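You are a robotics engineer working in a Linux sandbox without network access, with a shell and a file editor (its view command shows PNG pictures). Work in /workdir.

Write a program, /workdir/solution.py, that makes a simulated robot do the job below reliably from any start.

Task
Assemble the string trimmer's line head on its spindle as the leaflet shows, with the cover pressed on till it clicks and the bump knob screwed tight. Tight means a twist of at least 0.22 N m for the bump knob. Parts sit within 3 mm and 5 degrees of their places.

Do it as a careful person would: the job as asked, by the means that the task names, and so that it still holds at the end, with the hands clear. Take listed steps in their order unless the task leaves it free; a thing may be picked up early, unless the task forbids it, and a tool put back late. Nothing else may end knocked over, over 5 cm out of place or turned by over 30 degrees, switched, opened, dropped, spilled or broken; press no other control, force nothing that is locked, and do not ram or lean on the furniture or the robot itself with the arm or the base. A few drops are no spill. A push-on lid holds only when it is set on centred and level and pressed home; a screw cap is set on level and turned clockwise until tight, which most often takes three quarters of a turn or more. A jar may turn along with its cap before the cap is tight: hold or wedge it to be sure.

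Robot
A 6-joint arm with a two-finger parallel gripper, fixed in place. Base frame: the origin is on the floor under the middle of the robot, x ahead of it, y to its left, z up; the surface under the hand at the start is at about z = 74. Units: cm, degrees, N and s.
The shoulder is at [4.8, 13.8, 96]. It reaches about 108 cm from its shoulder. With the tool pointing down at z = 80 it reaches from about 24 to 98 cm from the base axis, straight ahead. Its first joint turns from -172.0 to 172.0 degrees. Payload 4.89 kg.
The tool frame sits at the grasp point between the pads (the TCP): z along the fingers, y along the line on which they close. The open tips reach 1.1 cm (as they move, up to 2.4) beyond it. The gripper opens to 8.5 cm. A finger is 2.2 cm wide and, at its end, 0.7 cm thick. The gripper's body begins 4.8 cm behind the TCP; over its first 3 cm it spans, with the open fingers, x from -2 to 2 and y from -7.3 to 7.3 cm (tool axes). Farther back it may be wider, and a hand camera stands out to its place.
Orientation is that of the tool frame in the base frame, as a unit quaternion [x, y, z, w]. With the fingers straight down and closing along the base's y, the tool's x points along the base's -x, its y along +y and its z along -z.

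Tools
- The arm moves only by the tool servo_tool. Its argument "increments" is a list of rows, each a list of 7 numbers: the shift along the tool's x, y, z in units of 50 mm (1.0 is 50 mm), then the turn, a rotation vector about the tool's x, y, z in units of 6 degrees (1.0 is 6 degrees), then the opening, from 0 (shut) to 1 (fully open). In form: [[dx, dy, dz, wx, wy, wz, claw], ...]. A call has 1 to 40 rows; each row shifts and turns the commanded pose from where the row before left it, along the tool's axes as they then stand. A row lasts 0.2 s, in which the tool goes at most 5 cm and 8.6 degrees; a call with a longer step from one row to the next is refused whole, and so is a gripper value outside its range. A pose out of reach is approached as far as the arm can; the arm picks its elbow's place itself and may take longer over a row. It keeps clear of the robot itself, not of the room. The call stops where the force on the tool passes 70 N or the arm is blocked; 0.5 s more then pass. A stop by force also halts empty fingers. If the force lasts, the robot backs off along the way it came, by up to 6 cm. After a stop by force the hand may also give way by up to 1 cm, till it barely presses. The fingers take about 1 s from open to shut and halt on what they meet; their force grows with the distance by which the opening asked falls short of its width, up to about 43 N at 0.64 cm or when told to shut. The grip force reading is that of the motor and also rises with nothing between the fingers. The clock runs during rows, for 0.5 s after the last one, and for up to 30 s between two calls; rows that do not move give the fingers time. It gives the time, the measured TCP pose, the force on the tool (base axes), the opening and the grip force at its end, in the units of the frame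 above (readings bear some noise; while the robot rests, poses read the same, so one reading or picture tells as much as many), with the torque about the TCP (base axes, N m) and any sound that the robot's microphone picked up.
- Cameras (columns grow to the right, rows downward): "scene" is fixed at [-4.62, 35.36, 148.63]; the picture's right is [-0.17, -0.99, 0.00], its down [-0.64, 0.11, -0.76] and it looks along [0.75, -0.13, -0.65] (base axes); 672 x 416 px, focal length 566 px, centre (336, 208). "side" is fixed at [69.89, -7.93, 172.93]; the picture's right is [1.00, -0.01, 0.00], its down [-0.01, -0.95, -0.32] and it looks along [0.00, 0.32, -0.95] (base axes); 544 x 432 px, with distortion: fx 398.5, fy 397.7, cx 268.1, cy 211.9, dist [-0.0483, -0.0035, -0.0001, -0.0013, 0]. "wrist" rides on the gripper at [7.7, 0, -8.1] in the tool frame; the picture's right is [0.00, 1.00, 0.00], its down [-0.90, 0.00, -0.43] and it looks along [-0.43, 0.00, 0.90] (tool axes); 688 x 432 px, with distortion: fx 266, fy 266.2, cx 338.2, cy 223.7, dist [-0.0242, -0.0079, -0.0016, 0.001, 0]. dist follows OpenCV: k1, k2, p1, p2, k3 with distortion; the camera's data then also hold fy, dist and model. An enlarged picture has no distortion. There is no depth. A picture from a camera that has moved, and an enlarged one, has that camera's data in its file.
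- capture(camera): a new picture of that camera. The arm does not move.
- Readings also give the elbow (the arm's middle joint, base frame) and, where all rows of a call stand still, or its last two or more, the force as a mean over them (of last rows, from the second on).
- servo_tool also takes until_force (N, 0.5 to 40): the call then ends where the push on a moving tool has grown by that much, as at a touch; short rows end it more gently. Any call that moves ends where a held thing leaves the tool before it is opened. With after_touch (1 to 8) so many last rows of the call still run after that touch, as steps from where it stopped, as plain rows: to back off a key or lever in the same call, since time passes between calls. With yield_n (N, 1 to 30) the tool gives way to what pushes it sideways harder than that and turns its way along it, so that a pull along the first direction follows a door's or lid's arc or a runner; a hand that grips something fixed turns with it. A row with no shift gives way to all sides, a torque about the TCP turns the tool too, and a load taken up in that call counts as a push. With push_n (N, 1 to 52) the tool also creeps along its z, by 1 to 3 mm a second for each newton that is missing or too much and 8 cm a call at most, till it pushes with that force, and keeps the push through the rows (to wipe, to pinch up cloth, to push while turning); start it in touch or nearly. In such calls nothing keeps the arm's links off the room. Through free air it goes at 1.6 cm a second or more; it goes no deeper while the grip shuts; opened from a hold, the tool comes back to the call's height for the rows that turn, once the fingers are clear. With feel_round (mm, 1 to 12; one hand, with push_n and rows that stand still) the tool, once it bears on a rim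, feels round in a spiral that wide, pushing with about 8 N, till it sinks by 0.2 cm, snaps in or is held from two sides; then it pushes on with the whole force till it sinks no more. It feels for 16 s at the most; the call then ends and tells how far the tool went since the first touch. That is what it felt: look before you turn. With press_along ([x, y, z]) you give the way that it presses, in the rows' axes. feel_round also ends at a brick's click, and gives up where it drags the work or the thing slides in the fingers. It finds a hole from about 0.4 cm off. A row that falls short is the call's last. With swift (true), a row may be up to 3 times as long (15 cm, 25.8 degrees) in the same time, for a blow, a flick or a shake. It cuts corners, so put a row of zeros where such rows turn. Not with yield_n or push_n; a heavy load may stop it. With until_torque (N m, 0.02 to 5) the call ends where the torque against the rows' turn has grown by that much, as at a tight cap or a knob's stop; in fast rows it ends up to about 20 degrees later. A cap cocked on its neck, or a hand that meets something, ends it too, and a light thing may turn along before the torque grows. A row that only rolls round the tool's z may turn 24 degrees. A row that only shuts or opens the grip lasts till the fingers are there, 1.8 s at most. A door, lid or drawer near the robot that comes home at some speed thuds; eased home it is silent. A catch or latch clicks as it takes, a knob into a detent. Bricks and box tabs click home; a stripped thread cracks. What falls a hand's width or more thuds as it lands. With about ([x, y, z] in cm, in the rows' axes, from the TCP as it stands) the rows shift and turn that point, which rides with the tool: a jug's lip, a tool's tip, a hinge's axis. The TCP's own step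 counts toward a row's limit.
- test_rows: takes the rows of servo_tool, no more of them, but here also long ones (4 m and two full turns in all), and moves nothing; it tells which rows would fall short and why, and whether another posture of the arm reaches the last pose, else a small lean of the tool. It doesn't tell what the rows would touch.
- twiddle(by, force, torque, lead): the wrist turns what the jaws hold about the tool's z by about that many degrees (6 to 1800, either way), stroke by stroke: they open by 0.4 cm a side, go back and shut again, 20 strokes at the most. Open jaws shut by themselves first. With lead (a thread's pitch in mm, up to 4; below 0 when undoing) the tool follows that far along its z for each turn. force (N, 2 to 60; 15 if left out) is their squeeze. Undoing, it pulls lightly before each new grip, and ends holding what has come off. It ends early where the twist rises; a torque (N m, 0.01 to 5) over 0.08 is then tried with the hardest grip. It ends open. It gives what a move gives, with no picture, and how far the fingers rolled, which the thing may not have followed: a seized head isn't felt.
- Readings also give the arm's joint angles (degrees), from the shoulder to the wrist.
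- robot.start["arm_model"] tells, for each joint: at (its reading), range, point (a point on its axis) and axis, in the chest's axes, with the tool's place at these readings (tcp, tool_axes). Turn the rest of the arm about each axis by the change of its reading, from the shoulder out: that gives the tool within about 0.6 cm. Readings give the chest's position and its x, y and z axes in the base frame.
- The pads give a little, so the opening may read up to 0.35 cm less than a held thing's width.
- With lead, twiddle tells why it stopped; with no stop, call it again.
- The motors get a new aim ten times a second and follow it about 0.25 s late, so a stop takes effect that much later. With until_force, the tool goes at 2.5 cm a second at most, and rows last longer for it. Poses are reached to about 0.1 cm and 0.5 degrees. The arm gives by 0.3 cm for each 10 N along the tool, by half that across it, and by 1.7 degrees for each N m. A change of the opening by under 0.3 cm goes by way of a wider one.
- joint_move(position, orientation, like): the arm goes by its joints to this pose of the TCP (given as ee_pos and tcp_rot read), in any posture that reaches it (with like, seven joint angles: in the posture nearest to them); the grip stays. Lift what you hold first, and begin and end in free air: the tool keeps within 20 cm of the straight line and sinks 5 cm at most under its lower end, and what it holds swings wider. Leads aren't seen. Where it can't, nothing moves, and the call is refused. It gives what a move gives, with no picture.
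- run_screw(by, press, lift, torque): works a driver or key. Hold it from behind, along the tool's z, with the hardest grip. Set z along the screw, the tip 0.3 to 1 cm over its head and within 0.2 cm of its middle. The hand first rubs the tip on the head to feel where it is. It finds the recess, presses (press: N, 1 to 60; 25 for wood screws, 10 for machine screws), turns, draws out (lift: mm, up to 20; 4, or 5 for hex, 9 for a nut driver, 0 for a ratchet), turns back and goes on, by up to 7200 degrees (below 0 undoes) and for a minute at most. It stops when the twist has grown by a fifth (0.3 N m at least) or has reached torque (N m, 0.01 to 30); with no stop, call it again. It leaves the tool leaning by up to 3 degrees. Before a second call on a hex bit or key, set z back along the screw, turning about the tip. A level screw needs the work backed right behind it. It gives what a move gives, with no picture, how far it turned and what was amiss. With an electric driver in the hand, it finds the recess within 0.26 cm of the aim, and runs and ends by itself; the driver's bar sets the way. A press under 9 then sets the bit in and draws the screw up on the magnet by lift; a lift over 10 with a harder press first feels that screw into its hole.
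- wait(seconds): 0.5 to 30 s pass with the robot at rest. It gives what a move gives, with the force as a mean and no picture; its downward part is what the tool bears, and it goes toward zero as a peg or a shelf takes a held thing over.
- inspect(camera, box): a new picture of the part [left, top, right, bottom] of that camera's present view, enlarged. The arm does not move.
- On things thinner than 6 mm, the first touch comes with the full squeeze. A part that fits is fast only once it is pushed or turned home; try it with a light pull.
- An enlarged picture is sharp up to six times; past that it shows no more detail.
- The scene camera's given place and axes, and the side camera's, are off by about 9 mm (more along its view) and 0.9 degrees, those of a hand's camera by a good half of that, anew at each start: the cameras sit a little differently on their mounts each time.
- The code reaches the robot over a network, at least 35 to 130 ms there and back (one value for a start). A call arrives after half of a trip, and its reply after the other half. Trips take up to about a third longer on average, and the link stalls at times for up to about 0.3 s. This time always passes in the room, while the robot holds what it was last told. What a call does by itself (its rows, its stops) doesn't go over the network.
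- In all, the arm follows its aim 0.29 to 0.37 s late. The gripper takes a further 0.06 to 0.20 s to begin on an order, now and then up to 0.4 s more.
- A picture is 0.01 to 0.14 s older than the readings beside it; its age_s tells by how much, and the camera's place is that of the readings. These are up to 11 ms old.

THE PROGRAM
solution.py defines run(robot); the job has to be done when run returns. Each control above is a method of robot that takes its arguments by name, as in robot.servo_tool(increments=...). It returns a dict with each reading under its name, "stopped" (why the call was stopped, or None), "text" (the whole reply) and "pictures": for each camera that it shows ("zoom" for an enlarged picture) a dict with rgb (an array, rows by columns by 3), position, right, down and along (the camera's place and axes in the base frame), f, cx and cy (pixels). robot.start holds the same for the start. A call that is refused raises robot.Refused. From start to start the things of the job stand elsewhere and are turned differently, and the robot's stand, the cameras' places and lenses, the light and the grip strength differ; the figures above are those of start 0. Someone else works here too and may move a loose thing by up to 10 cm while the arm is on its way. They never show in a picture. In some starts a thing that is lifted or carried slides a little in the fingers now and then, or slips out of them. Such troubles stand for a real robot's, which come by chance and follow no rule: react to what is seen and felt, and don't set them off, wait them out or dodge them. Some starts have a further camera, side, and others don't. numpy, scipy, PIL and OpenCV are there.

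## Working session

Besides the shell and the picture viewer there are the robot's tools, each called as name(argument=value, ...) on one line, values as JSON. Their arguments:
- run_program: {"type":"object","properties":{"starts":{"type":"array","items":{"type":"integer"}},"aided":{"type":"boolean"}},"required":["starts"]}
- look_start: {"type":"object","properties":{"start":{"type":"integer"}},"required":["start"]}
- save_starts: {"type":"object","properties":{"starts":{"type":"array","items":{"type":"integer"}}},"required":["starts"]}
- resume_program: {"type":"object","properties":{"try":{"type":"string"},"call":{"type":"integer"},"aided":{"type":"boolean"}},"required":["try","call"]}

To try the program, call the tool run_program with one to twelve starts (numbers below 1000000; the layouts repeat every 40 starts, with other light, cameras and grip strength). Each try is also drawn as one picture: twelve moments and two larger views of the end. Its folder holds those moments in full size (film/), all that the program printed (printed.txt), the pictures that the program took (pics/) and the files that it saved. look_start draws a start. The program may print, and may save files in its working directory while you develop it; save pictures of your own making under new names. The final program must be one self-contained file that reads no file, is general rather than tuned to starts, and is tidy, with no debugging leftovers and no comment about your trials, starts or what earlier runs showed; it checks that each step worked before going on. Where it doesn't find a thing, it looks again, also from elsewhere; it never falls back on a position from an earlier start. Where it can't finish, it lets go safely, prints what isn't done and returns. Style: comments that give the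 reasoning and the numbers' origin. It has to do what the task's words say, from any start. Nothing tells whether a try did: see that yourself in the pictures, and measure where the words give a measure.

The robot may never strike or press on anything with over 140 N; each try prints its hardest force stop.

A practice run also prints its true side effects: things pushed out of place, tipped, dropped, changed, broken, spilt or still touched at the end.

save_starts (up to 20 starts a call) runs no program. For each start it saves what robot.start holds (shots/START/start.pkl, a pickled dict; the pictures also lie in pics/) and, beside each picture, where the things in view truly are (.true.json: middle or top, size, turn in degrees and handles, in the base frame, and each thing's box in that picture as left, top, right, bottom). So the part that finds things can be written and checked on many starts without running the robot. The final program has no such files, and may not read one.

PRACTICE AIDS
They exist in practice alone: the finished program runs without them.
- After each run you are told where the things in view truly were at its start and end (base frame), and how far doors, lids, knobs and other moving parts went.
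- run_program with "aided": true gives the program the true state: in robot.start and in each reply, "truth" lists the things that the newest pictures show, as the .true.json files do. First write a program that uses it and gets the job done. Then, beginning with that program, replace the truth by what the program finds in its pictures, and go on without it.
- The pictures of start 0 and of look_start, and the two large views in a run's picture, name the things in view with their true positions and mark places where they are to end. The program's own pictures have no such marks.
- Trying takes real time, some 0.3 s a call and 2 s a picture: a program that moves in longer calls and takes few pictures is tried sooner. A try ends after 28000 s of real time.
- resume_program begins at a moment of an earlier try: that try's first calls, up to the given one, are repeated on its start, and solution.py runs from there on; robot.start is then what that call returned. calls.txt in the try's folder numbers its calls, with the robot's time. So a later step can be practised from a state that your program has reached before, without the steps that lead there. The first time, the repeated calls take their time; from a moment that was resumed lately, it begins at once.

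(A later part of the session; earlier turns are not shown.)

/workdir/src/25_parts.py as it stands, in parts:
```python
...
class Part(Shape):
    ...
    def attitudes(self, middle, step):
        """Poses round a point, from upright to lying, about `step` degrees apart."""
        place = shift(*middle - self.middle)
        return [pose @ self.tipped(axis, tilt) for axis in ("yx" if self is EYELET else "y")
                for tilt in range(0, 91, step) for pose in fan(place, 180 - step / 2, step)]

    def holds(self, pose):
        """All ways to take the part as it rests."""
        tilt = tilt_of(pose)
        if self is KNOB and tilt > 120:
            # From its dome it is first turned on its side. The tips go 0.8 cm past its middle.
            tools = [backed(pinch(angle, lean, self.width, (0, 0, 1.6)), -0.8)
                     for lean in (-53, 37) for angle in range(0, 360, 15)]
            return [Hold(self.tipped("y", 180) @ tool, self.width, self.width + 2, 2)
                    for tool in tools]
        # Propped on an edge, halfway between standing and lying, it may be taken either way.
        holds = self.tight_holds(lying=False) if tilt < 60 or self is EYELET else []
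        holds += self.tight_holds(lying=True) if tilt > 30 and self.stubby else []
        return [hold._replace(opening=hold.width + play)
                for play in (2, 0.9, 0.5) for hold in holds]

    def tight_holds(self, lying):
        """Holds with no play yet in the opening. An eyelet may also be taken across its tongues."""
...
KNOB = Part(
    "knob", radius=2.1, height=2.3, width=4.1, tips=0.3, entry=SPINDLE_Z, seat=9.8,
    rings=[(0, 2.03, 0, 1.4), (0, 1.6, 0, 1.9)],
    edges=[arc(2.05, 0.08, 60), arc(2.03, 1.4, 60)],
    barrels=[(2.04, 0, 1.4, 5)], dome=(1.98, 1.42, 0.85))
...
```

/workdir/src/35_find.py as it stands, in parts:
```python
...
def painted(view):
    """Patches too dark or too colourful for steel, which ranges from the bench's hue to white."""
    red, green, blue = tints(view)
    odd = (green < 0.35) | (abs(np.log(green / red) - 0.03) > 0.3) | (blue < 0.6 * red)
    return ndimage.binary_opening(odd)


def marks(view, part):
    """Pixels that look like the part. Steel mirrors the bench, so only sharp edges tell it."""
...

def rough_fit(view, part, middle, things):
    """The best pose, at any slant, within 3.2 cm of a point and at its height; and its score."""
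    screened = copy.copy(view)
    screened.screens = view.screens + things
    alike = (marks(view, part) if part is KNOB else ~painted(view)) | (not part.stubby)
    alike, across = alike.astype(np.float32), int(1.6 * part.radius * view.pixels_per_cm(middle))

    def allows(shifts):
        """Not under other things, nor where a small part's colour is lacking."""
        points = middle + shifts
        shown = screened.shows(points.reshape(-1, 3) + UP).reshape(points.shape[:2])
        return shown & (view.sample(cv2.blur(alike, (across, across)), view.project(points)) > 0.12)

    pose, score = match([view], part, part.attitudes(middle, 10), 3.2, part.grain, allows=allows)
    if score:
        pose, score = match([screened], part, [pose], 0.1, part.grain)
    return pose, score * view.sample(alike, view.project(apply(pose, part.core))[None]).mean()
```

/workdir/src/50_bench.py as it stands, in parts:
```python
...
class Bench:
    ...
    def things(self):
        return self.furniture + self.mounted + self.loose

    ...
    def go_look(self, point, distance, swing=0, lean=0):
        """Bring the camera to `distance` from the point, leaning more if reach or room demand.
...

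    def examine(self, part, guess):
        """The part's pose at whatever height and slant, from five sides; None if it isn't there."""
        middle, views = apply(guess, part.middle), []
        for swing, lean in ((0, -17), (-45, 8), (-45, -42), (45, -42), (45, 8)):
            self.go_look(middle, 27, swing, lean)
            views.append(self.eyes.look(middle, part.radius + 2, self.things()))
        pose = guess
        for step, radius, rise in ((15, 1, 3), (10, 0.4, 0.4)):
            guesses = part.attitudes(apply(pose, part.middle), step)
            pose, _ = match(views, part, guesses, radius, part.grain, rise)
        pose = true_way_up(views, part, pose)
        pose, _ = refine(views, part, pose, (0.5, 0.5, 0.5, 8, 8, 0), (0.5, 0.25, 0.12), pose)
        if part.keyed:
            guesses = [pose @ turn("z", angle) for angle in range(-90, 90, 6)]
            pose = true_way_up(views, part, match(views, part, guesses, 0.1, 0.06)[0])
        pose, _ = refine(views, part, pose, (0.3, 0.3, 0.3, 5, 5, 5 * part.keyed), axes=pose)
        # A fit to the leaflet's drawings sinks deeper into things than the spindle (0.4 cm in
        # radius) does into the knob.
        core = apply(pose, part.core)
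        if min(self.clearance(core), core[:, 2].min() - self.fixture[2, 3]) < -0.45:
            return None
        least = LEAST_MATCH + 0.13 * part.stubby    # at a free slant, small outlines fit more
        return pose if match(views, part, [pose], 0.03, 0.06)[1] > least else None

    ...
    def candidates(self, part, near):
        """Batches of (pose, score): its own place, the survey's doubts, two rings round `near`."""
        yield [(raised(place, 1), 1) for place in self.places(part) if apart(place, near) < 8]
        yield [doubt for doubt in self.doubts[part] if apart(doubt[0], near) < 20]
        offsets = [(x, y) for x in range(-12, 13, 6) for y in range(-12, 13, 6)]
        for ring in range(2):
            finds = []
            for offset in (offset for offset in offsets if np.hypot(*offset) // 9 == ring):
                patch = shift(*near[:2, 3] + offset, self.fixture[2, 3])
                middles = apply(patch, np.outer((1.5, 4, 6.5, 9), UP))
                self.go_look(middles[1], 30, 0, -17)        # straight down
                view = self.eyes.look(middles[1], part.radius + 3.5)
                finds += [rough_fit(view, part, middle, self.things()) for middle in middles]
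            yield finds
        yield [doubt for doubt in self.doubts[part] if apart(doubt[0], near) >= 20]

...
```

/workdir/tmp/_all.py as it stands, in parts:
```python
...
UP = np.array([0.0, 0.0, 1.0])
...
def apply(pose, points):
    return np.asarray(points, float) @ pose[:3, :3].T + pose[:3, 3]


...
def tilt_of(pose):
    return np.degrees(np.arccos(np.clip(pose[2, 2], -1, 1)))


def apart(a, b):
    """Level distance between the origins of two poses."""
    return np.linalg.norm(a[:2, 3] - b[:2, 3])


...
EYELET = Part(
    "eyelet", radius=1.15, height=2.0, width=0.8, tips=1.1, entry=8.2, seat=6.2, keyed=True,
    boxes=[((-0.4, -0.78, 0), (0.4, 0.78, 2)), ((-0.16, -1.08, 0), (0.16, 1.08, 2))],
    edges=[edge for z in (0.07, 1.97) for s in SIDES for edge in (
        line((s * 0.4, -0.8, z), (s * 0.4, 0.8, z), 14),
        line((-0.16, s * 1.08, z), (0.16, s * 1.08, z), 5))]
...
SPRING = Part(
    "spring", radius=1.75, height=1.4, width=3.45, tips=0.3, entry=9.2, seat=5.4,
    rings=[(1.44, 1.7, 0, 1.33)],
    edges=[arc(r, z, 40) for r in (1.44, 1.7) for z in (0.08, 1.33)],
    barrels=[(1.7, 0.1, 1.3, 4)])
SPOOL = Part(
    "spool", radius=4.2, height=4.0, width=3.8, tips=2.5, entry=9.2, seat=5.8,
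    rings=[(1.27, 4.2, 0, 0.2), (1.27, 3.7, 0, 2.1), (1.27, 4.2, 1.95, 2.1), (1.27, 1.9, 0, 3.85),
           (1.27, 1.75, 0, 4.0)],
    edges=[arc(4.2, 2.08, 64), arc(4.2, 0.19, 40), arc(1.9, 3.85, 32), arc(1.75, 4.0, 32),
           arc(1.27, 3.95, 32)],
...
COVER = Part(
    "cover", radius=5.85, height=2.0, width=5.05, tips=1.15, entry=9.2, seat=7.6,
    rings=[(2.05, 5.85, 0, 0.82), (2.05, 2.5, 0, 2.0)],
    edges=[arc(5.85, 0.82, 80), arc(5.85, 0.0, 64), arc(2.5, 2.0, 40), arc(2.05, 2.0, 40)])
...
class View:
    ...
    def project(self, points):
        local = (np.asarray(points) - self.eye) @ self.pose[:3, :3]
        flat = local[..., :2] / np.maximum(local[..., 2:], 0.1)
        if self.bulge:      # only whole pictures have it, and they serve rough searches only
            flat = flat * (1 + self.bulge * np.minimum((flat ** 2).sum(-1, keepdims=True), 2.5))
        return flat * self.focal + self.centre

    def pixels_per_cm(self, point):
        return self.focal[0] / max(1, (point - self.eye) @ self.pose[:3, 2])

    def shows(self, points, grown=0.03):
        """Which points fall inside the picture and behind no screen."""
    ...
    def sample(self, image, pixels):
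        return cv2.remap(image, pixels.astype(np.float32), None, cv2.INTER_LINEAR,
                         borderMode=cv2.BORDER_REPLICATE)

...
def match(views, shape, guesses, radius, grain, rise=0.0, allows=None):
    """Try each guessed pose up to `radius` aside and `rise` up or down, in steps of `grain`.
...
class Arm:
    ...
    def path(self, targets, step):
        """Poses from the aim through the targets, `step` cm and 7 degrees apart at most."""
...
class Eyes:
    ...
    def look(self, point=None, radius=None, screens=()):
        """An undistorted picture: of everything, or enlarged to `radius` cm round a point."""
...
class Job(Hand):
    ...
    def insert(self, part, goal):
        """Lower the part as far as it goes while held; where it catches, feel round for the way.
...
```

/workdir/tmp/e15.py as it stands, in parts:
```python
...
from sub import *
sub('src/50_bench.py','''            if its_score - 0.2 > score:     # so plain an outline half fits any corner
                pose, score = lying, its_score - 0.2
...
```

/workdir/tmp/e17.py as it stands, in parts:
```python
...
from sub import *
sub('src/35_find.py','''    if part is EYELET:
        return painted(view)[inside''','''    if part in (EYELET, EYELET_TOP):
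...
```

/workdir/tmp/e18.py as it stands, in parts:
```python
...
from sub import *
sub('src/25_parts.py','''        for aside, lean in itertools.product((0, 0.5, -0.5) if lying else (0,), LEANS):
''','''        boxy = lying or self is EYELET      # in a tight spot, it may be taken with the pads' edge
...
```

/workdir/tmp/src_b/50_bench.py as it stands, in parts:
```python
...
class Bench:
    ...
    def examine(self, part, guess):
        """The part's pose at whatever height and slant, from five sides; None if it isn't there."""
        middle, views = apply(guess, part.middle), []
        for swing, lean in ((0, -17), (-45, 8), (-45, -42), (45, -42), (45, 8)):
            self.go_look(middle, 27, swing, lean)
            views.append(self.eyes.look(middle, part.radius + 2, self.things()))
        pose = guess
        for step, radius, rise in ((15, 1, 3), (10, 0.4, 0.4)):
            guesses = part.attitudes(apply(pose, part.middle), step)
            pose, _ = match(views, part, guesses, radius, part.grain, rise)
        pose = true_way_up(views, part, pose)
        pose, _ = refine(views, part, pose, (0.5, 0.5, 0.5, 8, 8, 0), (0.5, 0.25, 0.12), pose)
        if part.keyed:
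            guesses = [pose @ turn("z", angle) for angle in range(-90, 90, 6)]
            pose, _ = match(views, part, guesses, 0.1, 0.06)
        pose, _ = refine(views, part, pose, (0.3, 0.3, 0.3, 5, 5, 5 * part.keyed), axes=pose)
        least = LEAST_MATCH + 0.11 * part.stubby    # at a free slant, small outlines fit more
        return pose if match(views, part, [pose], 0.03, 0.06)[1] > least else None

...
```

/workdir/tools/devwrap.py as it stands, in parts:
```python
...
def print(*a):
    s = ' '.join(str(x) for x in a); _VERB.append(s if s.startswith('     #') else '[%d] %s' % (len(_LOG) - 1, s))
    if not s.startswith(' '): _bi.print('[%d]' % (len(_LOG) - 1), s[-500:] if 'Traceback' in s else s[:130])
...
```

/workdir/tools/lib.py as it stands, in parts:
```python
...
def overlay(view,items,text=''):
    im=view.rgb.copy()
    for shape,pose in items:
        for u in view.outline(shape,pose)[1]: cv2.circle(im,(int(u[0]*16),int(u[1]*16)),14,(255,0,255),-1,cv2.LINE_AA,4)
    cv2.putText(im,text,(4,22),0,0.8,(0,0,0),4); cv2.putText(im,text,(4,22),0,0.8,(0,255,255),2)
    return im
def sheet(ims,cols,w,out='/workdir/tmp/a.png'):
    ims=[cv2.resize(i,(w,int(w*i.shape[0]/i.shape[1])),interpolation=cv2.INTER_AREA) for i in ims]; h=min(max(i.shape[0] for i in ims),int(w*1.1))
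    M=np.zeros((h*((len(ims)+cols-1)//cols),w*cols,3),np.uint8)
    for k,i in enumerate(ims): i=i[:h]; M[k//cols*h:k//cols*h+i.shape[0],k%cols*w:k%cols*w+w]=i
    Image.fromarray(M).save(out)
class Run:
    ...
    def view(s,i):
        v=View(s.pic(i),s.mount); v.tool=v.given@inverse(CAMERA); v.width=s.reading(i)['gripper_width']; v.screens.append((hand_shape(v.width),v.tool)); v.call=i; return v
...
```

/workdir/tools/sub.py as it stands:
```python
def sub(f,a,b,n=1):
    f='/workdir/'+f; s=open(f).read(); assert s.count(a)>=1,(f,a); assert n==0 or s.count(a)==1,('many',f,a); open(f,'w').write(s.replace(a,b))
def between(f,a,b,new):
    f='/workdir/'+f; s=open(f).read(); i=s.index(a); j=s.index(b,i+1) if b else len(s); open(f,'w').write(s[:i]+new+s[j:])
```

```bash
cd /workdir; cat > tools/t53.py <<'E'
import sys; sys.path.insert(0,'/workdir/tools')
from lib import *
ims=[]
for name,part,P in (('053_start240',EYELET,(70.3,26.3,80.5)),('053_start244',SPRING,(36.4,67.1,81.1)),('053_start246',COVER,(35.8,56.1,79.6)),('053_start247',EYELET,(72.4,26.7,79.8)),('053_start242',COVER,(78.5,10.7,75)),('053_start243',SPOOL,(54.4,59.4,76))):
    r=Run(name); P=np.array(P)
    es=[e for e in r.ev if e['kind']=='match' and e['shape']==part.name and np.linalg.norm(apply(e['pose'],part.middle)-P)<2.5]
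    print(name,[(e['calls'][0],e['where'][-1][:5],round(float(e['score']),2),round(tilt_of(e['pose'])),round(float(np.linalg.norm(apply(e['pose'],part.middle)-P)),1)) for e in es][:16])
    ex=[e for e in es if len(e['calls'])==5] or es
    if not ex: continue
    e=ex[-1]
    for c in (e['calls'][0],e['calls'][-1]): ims.append(overlay(r.view(c),[(part,e['pose'])],name[-3:]+' %d'%c))
sheet(ims,4,420)
E
python tools/t53.py; tail -12 runs/053_start247/verbose.txt | cut -c1-260
```

```text
053_start240 [(272, 'rough', 0.64, 80, 0.1), (272, 'rough', 0.56, 80, 0.1), (292, 'exami', 0.57, 90, 0.1), (292, 'exami', 0.57, 90, 0.1), (292, 'exami', 0.59, 91, 0.1), (292, 'exami', 0.59, 91, 0.1), (393, 'exami', 0.1, 90, 2.5), (393, 'exami', 0.05, 85, 2.5), (461, 'rough', 0.67, 80, 0.2), (461, 'rough', 0.64, 80, 0.2), (471, 'exami', 0.57, 90, 0.2), (471, 'exami', 0.55, 90, 0.2), (471, 'exami', 0.57, 90, 0.2), (471, 'exami', 0.58, 90, 0.2)]
053_start244 [(249, 'rough', 0.61, 90, 0.8), (249, 'rough', 0.47, 90, 0.8), (249, 'rough', 0.52, 90, 2.2), (249, 'rough', 0.46, 90, 2.1), (649, 'rough', 0.6, 90, 0.8), (649, 'rough', 0.46, 90, 0.8), (649, 'rough', 0.51, 90, 2.2), (649, 'rough', 0.48, 90, 2.1)]
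053_start246 [(456, 'rough', 0.5, 60, 1.7), (456, 'rough', 0.54, 60, 1.7), (456, 'rough', 0.53, 60, 0.8), (456, 'rough', 0.54, 60, 0.8), (714, 'rough', 0.51, 60, 1.7), (714, 'rough', 0.54, 60, 1.7), (714, 'rough', 0.52, 60, 0.9), (714, 'rough', 0.53, 60, 0.8)]
053_start247 [(266, 'rough', 0.69, 40, 0.9), (266, 'rough', 0.68, 40, 0.9), (268, 'rough', 0.75, 80, 1.0), (268, 'rough', 0.7, 80, 1.0), (302, 'exami', 0.68, 90, 0.7), (302, 'exami', 0.78, 90, 0.7), (302, 'exami', 0.79, 93, 0.7), (302, 'exami', 0.78, 91, 0.7), (448, 'rough', 0.72, 80, 0.9), (448, 'rough', 0.77, 80, 0.9), (458, 'exami', 0.68, 90, 0.8), (458, 'exami', 0.74, 90, 0.8), (458, 'exami', 0.8, 90, 0.7), (458, 'exami', 0.79, 90, 0.7), (468, 'locat', 0.84, 90, 0.6), (470, 'locat', 0.8, 90, 0.7)]
053_start242 [(563, 'locat', 0.55, 0, 0.2), (566, 'locat', 0.45, 0, 0.8), (568, 'locat', 0.36, 0, 0.4), (620, 'rough', 0.7, 10, 0.5), (620, 'rough', 0.71, 10, 0.5), (630, 'exami', 0.68, 0, 0.3), (630, 'exami', 0.67, 10, 0.6), (640, 'exami', 0.6, 0, 0.2), (640, 'exami', 0.69, 0, 0.5), (640, 'exami', 0.57, 1, 0.3), (650, 'locat', 0.48, 1, 0.8), (652, 'locat', 0.32, 1, 0.7)]
053_start243 [(433, 'locat', 0.3, 0, 1.1), (440, 'locat', 0.49, 0, 1.0), (442, 'exami', 0.67, 15, 1.2), (442, 'exami', 0.68, 10, 1.2), (442, 'exami', 0.45, 9, 1.1), (452, 'locat', 0.5, 0, 1.1), (454, 'locat', 0.25, 0, 0.3)]
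[398]    survey 88 calls spring(11,9) cover(-1,-17) spool(-13,-30) knob(-13,-14)
[408]    examine eyelet [-0.  -5.   8.2] t0 -> [-0.6 -5.8  2.7] t95 [0.42, 0.27, 0.19, 0.25, 0.39, 0.27]
[418]    examine eyelet [8.3 8.3 1. ] t0 -> [ 8.8  6.4 -0.2] t42 [0.27, 0.34, 0.32, 0.28, 0.22]
[428]    examine eyelet [-21.8  -1.4   0.4] t90 -> [-20.7  -1.6   0.6] t21 [0.25, 0.29, 0.24, 0.25, 0.2, 0.25]
[438]    examine eyelet [10.2  9.3  0.4] t90 -> [11.8  9.4 -0.3] t62 [0.32, 0.24, 0.46, 0.21, 0.3]
[466] examine eyelet [-2.5  2.   6.5] t80 -> [-2.5  2.   5.7] t90 [0.68, 0.74, 0.97, 0.8, 0.81, 0.79]
[466]    hold lean 8 swing -39 w 2.9 room 0.14 regrips 2
     #469 t913 servo {'until_force': 5} [73.95, 27.39, 83.48] F [0.4, -0.2, -0.3] w 3.44 {}
     #471 t915 servo {'until_force': 5} [73.62, 27.4, 82.0] F [0.9, 0.4, 0.1] w 3.44 {}
     #476 t919 servo {'until_force': 8} [73.43, 27.34, 82.75] F [-10.5, -4.2, 1.7] w 0.0 {'stopped': "stopped in row 7: the force on the tool changed by as much as was asked; the commanded pose now lies on the row's line, as far along as the tool got"}
[478] Gave up: the eyelet is stuck on the head. Not done: eyelet, spring, spool, cover, knob.
[480] cpu 426.1 calls 481 time 927.2
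```

View /workdir/tmp/a.png

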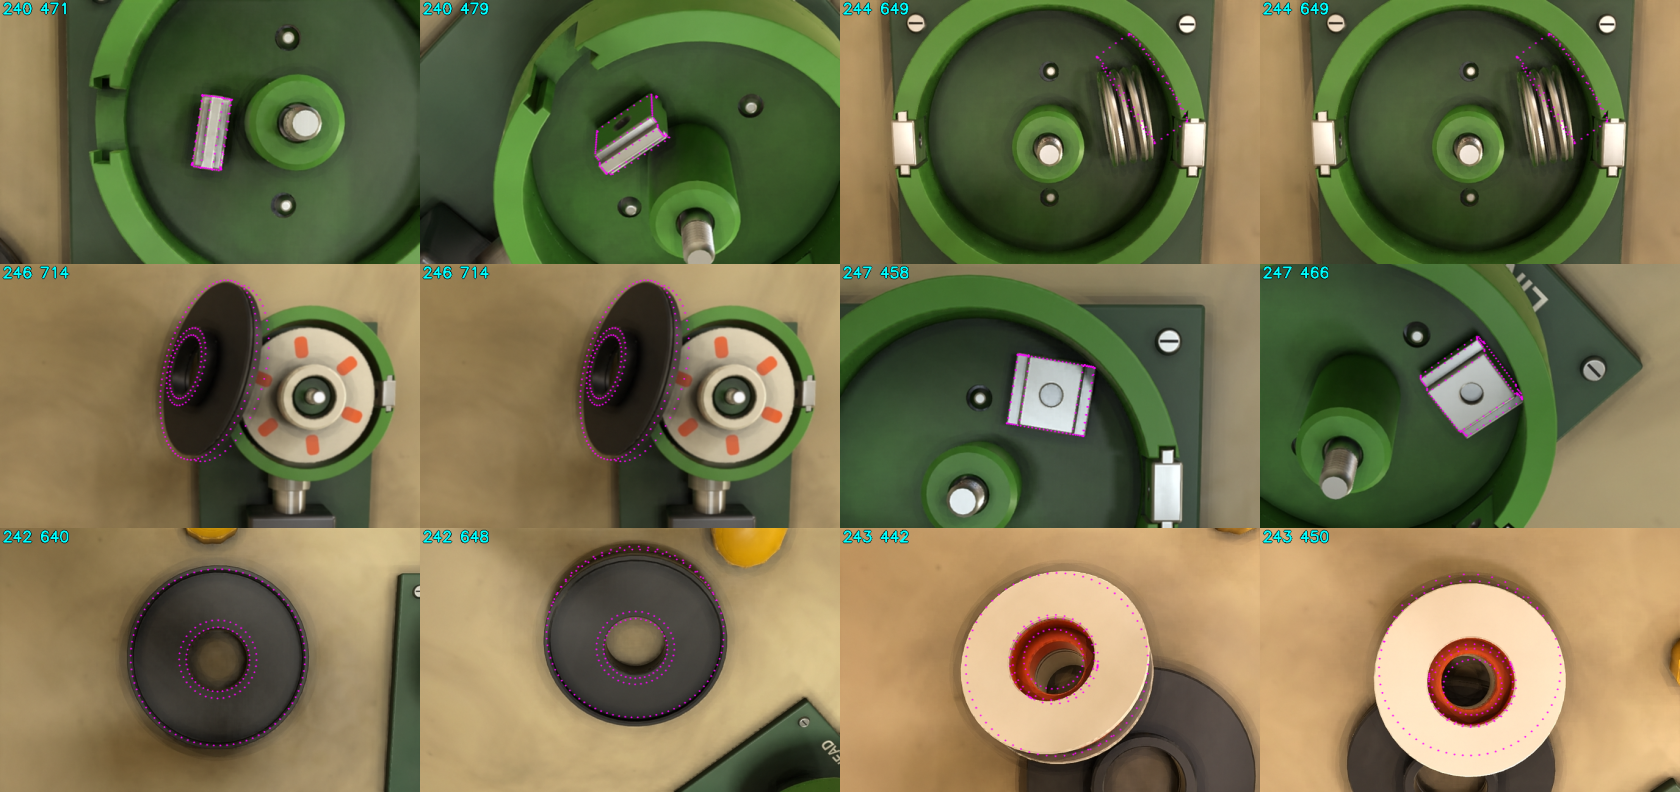

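```bash
cd /workdir; cat > tools/t53b.py <<'E'
import sys; sys.path.insert(0,'/workdir/tools')
from lib import *
for name,part,P in (('053_start244',SPRING,(36.4,67.1,81.1)),('053_start246',COVER,(35.8,56.1,79.6))):
    print(os.popen(f"grep examine /workdir/runs/{name}/verbose.txt | grep {part.name} | head -16 | cut -c1-130").read())
E
python tools/t53b.py; cat tools/t_hunt.py | head -50
```

```text
[219]    examine spring [ 0.  -0.   7.1] t0 -> [ 0.7 -0.3  9.1] t60 [0.34, 0.23, 0.32, 0.2, 0.14]
[229]    examine spring [-5.1  3.5  1.7] t90 -> [-5.1  4.3  2.2] t89 [0.32, 0.34, 0.46, 0.39, 0.33]
[239]    examine spring [-5.3 -2.8  1.7] t90 -> [-5.1 -1.3  2. ] t90 [0.41, 0.5, 0.62, 0.47, 0.45]
[267]    examine spring [-1.6 -7.9  1.5] t90 -> [-0.9 -7.9 -0.7] t93 [0.35, 0.42, 0.42, 0.38]
[277]    examine spring [-2.4 -7.8  6.5] t90 -> [-2.5 -7.8  2.2] t93 [0.27, 0.31, 0.36, 0.3, 0.27]
[287]    examine spring [-2.1 -7.9  4. ] t90 -> [-1.8 -7.9  1.9] t93 [0.29, 0.33, 0.29, 0.25, 0.28]
[297]    examine spring [-1.6 -7.7  9. ] t90 -> [-2.6 -6.7 12. ] t90 [0.23, 0.3, 0.34, 0.3, 0.29]
[307]    examine spring [ 2.8 -7.7  6.5] t90 -> [ 1.8 -7.9  0.8] t92 [0.33, 0.39, 0.49, 0.42]
[317]    examine spring [8.9 6.4 1.5] t90 -> [ 9.   6.5 -0.2] t93 [0.33, 0.49, 0.58, 0.42]
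[327]    examine spring [7.3 6.3 6.5] t90 -> [8.2 6.5 2. ] t93 [0.27, 0.31, 0.44, 0.33, 0.28]
[337]    examine spring [ 4.2 -6.5  4. ] t90 -> [ 3.2 -7.8  3.3] t94 [0.3, 0.31, 0.31, 0.25, 0.28]
[379]    examine spring [14.5  3.1  1.5] t70 -> [15.   4.3 -0.6] t74 [0.46, 0.65, 0.84, 0.67]
[389]    examine spring [11.8  7.7  4. ] t90 -> [13.1  6.4  0.8] t98 [0.3, 0.33, 0.46, 0.47]
[399]    examine spring [13.6  2.9  4. ] t70 -> [14.7  4.5 -0.1] t73 [0.35, 0.53, 0.62, 0.42]
[409]    examine spring [11.7 -2.7  9. ] t70 -> [12.9 -2.3  5.3] t72 [0.32, 0.43, 0.55, 0.39, 0.44]
[419]    examine spring [-11.6   2.8   6.5] t90 -> [-11.1   3.8   7.6] t80 [0.2, 0.2, 0.21, 0.17, 0.14]

[440]    examine cover [0.  0.  9.6] t0 -> [ 0.9 -1.3  7.1] t21 [0.41, 0.41, 0.3, 0.24]
[468]    examine cover [-5.  3.  4.] t90 -> [-4.8  1.5  2.2] t92 [0.32, 0.35, 0.3, 0.23]
[478]    examine cover [-5.   3.   1.5] t90 -> [-4.9  1.5  2.1] t90 [0.32, 0.35, 0.36, 0.27]
[488]    examine cover [1.3 6.5 1.5] t90 -> [1.5 5.9 0. ] t89 [0.3, 0.31, 0.27, 0.21]
[498]    examine cover [-5.2 -0.8  9. ] t90 -> [-4.6 -0.9  6.1] t90 [0.28, 0.32, 0.27, 0.21, 0.17]
[508]    examine cover [4.6 6.4 6.5] t90 -> [5.6 6.1 3.2] t80 [0.31, 0.32, 0.22, 0.18]
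[518]    examine cover [5.5 6.3 9. ] t90 -> [4.5 6.2 5. ] t81 [0.31, 0.32, 0.29, 0.23, 0.2]
[528]    examine cover [-5.4  3.1  9. ] t90 -> [-5.1  2.1  6.2] t90 [0.27, 0.32, 0.25, 0.19, 0.16]
[538]    examine cover [-5.8 -0.4  4. ] t90 -> [-4.4 -0.1  1.5] t90 [0.36, 0.42, 0.37, 0.29]
[580]    examine cover [8.9 6.9 1.5] t90 -> [7.6 5.8 1.8] t82 [0.31, 0.35, 0.24, 0.19]
[590]    examine cover [9.2 6.7 4. ] t90 -> [7.9 5.8 1.8] t83 [0.3, 0.35, 0.26, 0.2]
[600]    examine cover [ 9.1 -6.7  1.5] t80 -> [ 8.9 -6.3 -1.1] t92 [0.31, 0.36, 0.23, 0.19]
[610]    examine cover [14.2 -0.1  4. ] t80 -> [14.5 -0.3  0.1] t93 [0.33, 0.4, 0.38, 0.29]
[620]    examine cover [-9.   3.1  9. ] t80 -> [-7.3  1.6  5.3] t72 [0.2, 0.26, 0.23, 0.18, 0.11]
[630]    examine cover [11.2 -0.4  6.5] t60 -> [12.6  0.2  2.7] t94 [0.26, 0.28, 0.26, 0.21]
[640]    examine cover [10.4 -9.5  9. ] t80 -> [ 9.2 -8.   5.4] t91 [0.23, 0.27, 0.22, 0.17, 0.1]

import sys; sys.path.insert(0,'/workdir/tools')
from lib import *
for n in sys.argv[1:]:
    r=Run(n); print(n)
    L=[e for e in r.ev if e['kind']=='leaflet'][0]; things=list(zip((FIXTURE,LEAFLET),L['furniture']))+[(SH[n],p) for n,p in L['mounted']]
    things+=[(SH[e['shape']],e['pose']) for e in r.ev if e['kind']=='match' and 'identify' in e['where'] and e['score']>0.6 and tilt_of(e['pose'])<1]
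    E={}
    for e in r.ev:
        if e['kind']=='match' and ('candidates' in e['where'] or 'hunt' in e['where']) and 'examine' not in e['where']: E.setdefault(e['calls'][0],e)
    for c,e in list(E.items())[:9]:
        part=SH[e['shape']]; v=r.view(c); m=apply(e['guess'],part.middle); v.overlook(things)
        P=[match([v],part,part.attitudes(m+UP*h,10),3.2,part.grain)[0] for h in (0,2.5,5,7.5)]
        v.screens+=things
        print([(apply(inverse(r.fix)@p,part.middle).round(1).tolist(),int(tilt_of(p)),round(float(s),2)) for p,s in [max([match([v],part,[p],0.1,part.grain) for p in P],key=lambda x:x[1])]][0],end=' ')
    print()
```

```bash
cd /workdir; python - <<'E'
import sys; sys.path.insert(0,'/workdir/tools')
from sub import *
sub('src/25_parts.py',"holds = self.tight_holds(lying=False) if tilt < 60 or self is EYELET else []","holds = [] if tilt > 60 and self in (SPRING, KNOB) else self.tight_holds(lying=False)")
between('src/35_find.py','def rough_fit',None,'''def rough_fit(views, part, middle):
    """The best pose, at any slant, within 3.2 cm of a point and near its height; and its score.

    It is sought in the first view alone, where any straight edge passes for a part seen
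    edge-on. The other views tell the two apart.
    """
    view = views[0]
    alike = (marks(view, part) if part is KNOB else ~painted(view)) | (not part.stubby)
    across = int(1.6 * part.radius * view.pixels_per_cm(middle))
    alike = cv2.blur(alike.astype(np.float32), (across, across))

    def allows(shifts):
        """Not under other things, nor where a small part's colour is lacking."""
        points = middle + shifts
        shown = view.shows(points.reshape(-1, 3) + UP).reshape(points.shape[:2])
        return shown & (view.sample(alike, view.project(points)) > 0.12)

    unscreened = copy.copy(view)        # what is hidden changes too much over so wide a search
    unscreened.screens = []
    guesses = part.attitudes(middle, 10)
    pose, score = match([unscreened], part, guesses, 3.2, part.grain, allows=allows)
    return match(views, part, [pose], 0.3, part.grain, rise=1.3) if score else (pose, 0)
''')
sub('src/50_bench.py','''                self.go_look(middles[1], 30, 0, -17)        # straight down
                view = self.eyes.look(middles[1], part.radius + 3.5)
                finds += [rough_fit(view, part, middle, self.things()) for middle in middles]
''','''                views = self.look_round(middles[1], 30, part.radius + 3.5, 3)
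                finds += [rough_fit(views, part, middle) for middle in middles]
''')
sub('src/50_bench.py','''    def examine(self, part, guess):''','''    def look_round(self, point, distance, radius, count):
        """Pictures of a point: from straight above, then 25 degrees aslant from other sides."""
        views = []
        for swing, lean in ((0, -17), (-45, 8), (45, 8), (45, -42), (-45, -42))[:count]:
            self.go_look(point, distance, swing, lean)
            views.append(self.eyes.look(point, radius, self.things()))
        return views

    def examine(self, part, guess):''')
between('src/50_bench.py','        middle, views = apply(guess, part.middle), []','        pose = guess\n','''        views = self.look_round(apply(guess, part.middle), 27, part.radius + 2, 5)
''')
sub('src/50_bench.py','LEAST_MATCH + 0.13 *','LEAST_MATCH + 0.11 *')
E
python tools/mkresume.py 053_start244:126 053_start246:391 053_start240:100 053_start247:133; python build.py devwrap resume; sed -n 391,394p runs/053_start246/calls.txt;  grep -n "seat" runs/053_start246/verbose.txt
```

```text
1657 lines
391 761.5 s capture
392 763.0 s servo_tool
393 768.6 s servo_tool
394 768.7 s inspect
9:[55]    seat housing [-0.01  0.03 -0.04] 0.91 True
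18:[74]    seat eyelet [-0.03  0.03 -0.03] 0.9 True
30:[110]    seat eyelet [ 0.04 -0.12 -0.14] 0.45 False
65:[334]    seat eyelet [-0.04 -0.05 -0.05] 0.88 True
74:[354]    seat spring [-0.01 -0.02 -0.08] 0.9 True
83:[379]    seat spool [0.   0.03 0.04] 0.81 True
```

resume_program(try="053_start244", call=126)

```text
start 244: the program ran to its end; ended at 1450 s after 579 calls; force stops 0; side effects: none; picture: runs/054_start244/film.png
truly, at the start (base frame, cm): line head housing middle [4.6, 69.7, 76.1], turned -167.0 degrees; line eyelet middle [25.4, 80.8, 75.0], turned 54.0 degrees; line eyelet middle [1.0, 52.1, 75.0], turned 13.0 degrees; feed spring middle [21.0, 75.7, 74.7], turned -109.0 degrees; wound line spool middle [73.8, 61.8, 76.0], turned 129.0 degrees; spool cover middle [63.4, 78.3, 75.0], turned 45.0 degrees; bump knob middle [32.3, 59.2, 75.1], turned 139.0 degrees; throttle cable guide middle [-6.4, 62.1, 74.9], turned 5.0 degrees; stop switch middle [-14.2, 63.4, 74.9], turned -30.0 degrees; vibration damper middle [-7.5, 70.5, 74.9], turned 0.0 degrees
truly, at the end (base frame, cm): line head housing middle [39.1, 68.0, 81.1], turned -180.0 degrees; line eyelet middle [34.1, 68.0, 81.2], turned 0.0 degrees; line eyelet middle [44.1, 68.0, 81.2], turned 0.0 degrees; feed spring middle [36.4, 67.1, 81.1], turned -79.0 degrees; wound line spool middle [73.8, 61.8, 76.0], turned 129.0 degrees; spool cover middle [63.4, 78.3, 75.0], turned 45.0 degrees; bump knob middle [32.3, 59.2, 75.1], turned 139.0 degrees
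truly, parts that move: left bar clamp release button slides from 0 (shut) to 5 (open) mm: -0 at the start, -0 to -0 on the way, -0 at the end; left bar clamp sliding jaw slides from 200 (shut) to -100 (open) mm: -0 at the start, -0 to -0 on the way, -0 at the end
[384] examine spring [13.6  3.1  3.2] t70 -> [14.3  4.4  1.3] t70 [0.42, 0.58, 0.62, 0.52, 0.58]
[384] Trying again: the hand cannot get at the spring
[574] examine spring [23.1  9.5  6.4] t60 -> [23.9  8.3  5.1] t63 [0.59, 0.59, 0.69, 0.53, 0.66]
[576] Gave up: the spring is not where it was seen. Not done: spring, spool, cover, knob.
[578] cpu 322.5 calls 579 time 1449.5
```

resume_program(try="053_start246", call=392)

```text
start 246: the program ran to its end; ended at 1084 s after 158 calls; force stops 0; side effects: none; picture: runs/055_start246/film.png
truly, at the start (base frame, cm): line head housing middle [-1.0, 72.1, 76.1], turned 1.0 degrees; line eyelet middle [20.1, 48.9, 75.0], turned -152.0 degrees; line eyelet middle [8.4, 59.7, 75.0], turned -159.0 degrees; feed spring middle [18.4, 70.7, 74.7], turned -135.0 degrees; wound line spool middle [61.3, 55.1, 76.0], turned 38.0 degrees; spool cover middle [43.9, 52.4, 75.0], turned -112.0 degrees; bump knob middle [48.3, 72.3, 75.1], turned -20.0 degrees
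truly, at the end (base frame, cm): line head housing middle [29.0, 58.0, 81.1], turned 1.0 degrees; line eyelet middle [34.0, 58.0, 81.2], turned 1.0 degrees; line eyelet middle [24.1, 57.9, 81.2], turned -179.0 degrees; feed spring middle [29.0, 58.0, 80.1], turned 150.0 degrees; wound line spool middle [29.0, 58.0, 81.8], turned 38.0 degrees; spool cover middle [29.0, 58.0, 82.6], turned 164.0 degrees; bump knob middle [48.3, 72.3, 75.1], turned -20.0 degrees; leaflet middle [27.5, 92.0, 87.3], turned 1.0 degrees
[114] examine cover [-1.8 -6.8  5.3] t60 -> [-1.8 -6.8  5.7] t62 [0.52, 0.58, 0.7, 0.53, 0.61]
[156] The line head is assembled, with the cover latched and the knob tight.
[157] cpu 55.9 calls 158 time 1083.5
```

```bash
cd /workdir; grep examine runs/054_start244/verbose.txt | cut -c1-130; cat > tools/t54.py <<'E'
import sys; sys.path.insert(0,'/workdir/tools')
from lib import *
r=Run('054_start244'); ims=[]
for P in ((-0.8,2.7,7.2),(14.3,4.4,1.3),(23.9,8.3,5.1)):
    P=apply(r.fix,P)
    es=[e for e in r.ev if e['kind']=='match' and e['shape']=='spring' and np.linalg.norm(apply(e['pose'],SPRING.middle)-P)<1.2]
    print([(e['calls'][0],len(e['calls']),round(float(e['score']),2),round(tilt_of(e['pose']))) for e in es][:16])
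    e=max(es[::-1],key=lambda e:len(e['calls']))
    ims+=([overlay(r.view(c),[(SPRING,e['pose'])],str(c))[:,130:-130] for c in e['calls']]*2)[:5]
sheet(ims,5,340)
E
python tools/t54.py
```

```text
[84]    examine spring [ 0.  -0.   7.1] t0 -> [ 0.6 -0.3  9.3] t61 [0.32, 0.23, 0.33, 0.19, 0.13]
[94]    examine spring [-5.2  3.5  1.7] t90 -> [-5.1  4.4  2.2] t90 [0.32, 0.35, 0.45, 0.41, 0.33]
[104]    examine spring [-5.6 -6.   1.7] t90 -> [-5.1 -4.7  1.9] t90 [0.35, 0.46, 0.53, 0.43, 0.41]
[114]    examine spring [12.4 -7.   1.7] t90 -> [12.9 -6.2  1.5] t71 [0.35, 0.36, 0.5, 0.39, 0.33]
[178]    examine spring [-0.9  2.6  7.3] t90 -> [-0.9  2.8  7. ] t82 [0.52, 0.53, 0.81, 0.61, 0.54]
[188]    examine spring [-5.3 -0.9  5.1] t90 -> [-3.9 -1.9  6.5] t78 [0.52, 0.41, 0.39, 0.2, 0.16]
[198]    examine spring [-5.3  2.6  5.4] t90 -> [-4.6  2.3  6.9] t88 [0.45, 0.42, 0.4, 0.24, 0.23]
[208]    examine spring [-5.4 -2.5  2.8] t90 -> [-4.9 -1.4  4.3] t90 [0.4, 0.43, 0.56, 0.52, 0.45]
[218]    examine spring [-5.4 -4.3  3.2] t90 -> [-5.1 -4.5  2.2] t90 [0.38, 0.47, 0.57, 0.51, 0.46]
[228]    examine spring [-5.5  0.6  8.4] t90 -> [-4.7  1.1  5.5] t78 [0.39, 0.42, 0.4, 0.3, 0.12]
[238]    examine spring [-5.1  4.5  2.3] t90 -> [-5.1  4.4  2.1] t89 [0.3, 0.32, 0.44, 0.37, 0.31]
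[248]    examine spring [ 4.2 -2.1  7.7] t80 -> [ 4.1 -2.   8.4] t84 [0.42, 0.38, 0.5, 0.37, 0.31]
[354]    examine spring [14.1 -4.2  1.1] t70 -> [14.9 -5.4 -0.5] t73 [0.47, 0.71, 0.7, 0.69]
[364]    examine spring [14.1  3.3  1.4] t70 -> [14.4  4.9  1.1] t70 [0.4, 0.57, 0.67, 0.49]
[374]    examine spring [13.8  4.7  2.7] t70 -> [14.6  5.   0.2] t73 [0.47, 0.64, 0.63, 0.42]
[384] examine spring [13.6  3.1  3.2] t70 -> [14.3  4.4  1.3] t70 [0.42, 0.58, 0.62, 0.52, 0.58]
[464]    examine spring [-5.1  3.6  1.7] t90 -> [-5.1  4.5 -0.7] t89 [0.3, 0.42, 0.58, 0.5]
[474]    examine spring [27.6  1.9  1.7] t90 -> [27.6  2.6 -0.2] t37 [0.47, 0.55, 0.62, 0.49]
[484]    examine spring [-5.4 -0.5  1.7] t90 -> [-5.1 -0.   2.1] t90 [0.47, 0.53, 0.61, 0.55, 0.5]
[492]    examine spring [26.4 -6.9  1.7] t90 -> [25.9 -8.4  0.5] t57 [0.64, 0.69, 0.81, 0.77]
[502]    examine spring [27.3  0.8  1.7] t90 -> [27.3 -0.3 -0.2] t38 [0.47, 0.5, 0.59, 0.49]
[510]    examine spring [26.5 -4.7  0.7] t0 -> [25.8 -6.2  0.3] t68 [0.55, 0.54, 0.53, 0.36]
[574] examine spring [23.1  9.5  6.4] t60 -> [23.9  8.3  5.1] t63 [0.59, 0.59, 0.69, 0.53, 0.66]
[(140, 1, 0.6, 90), (140, 3, 0.48, 90), (170, 5, 0.52, 90), (170, 5, 0.53, 80), (170, 5, 0.54, 82)]
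[(298, 3, 0.55, 70), (356, 5, 0.4, 75), (356, 5, 0.57, 70), (366, 5, 0.64, 70), (376, 5, 0.42, 75), (376, 5, 0.58, 70), (376, 5, 0.58, 70)]
[(566, 5, 0.66, 63), (576, 1, 0.34, 63)]
```

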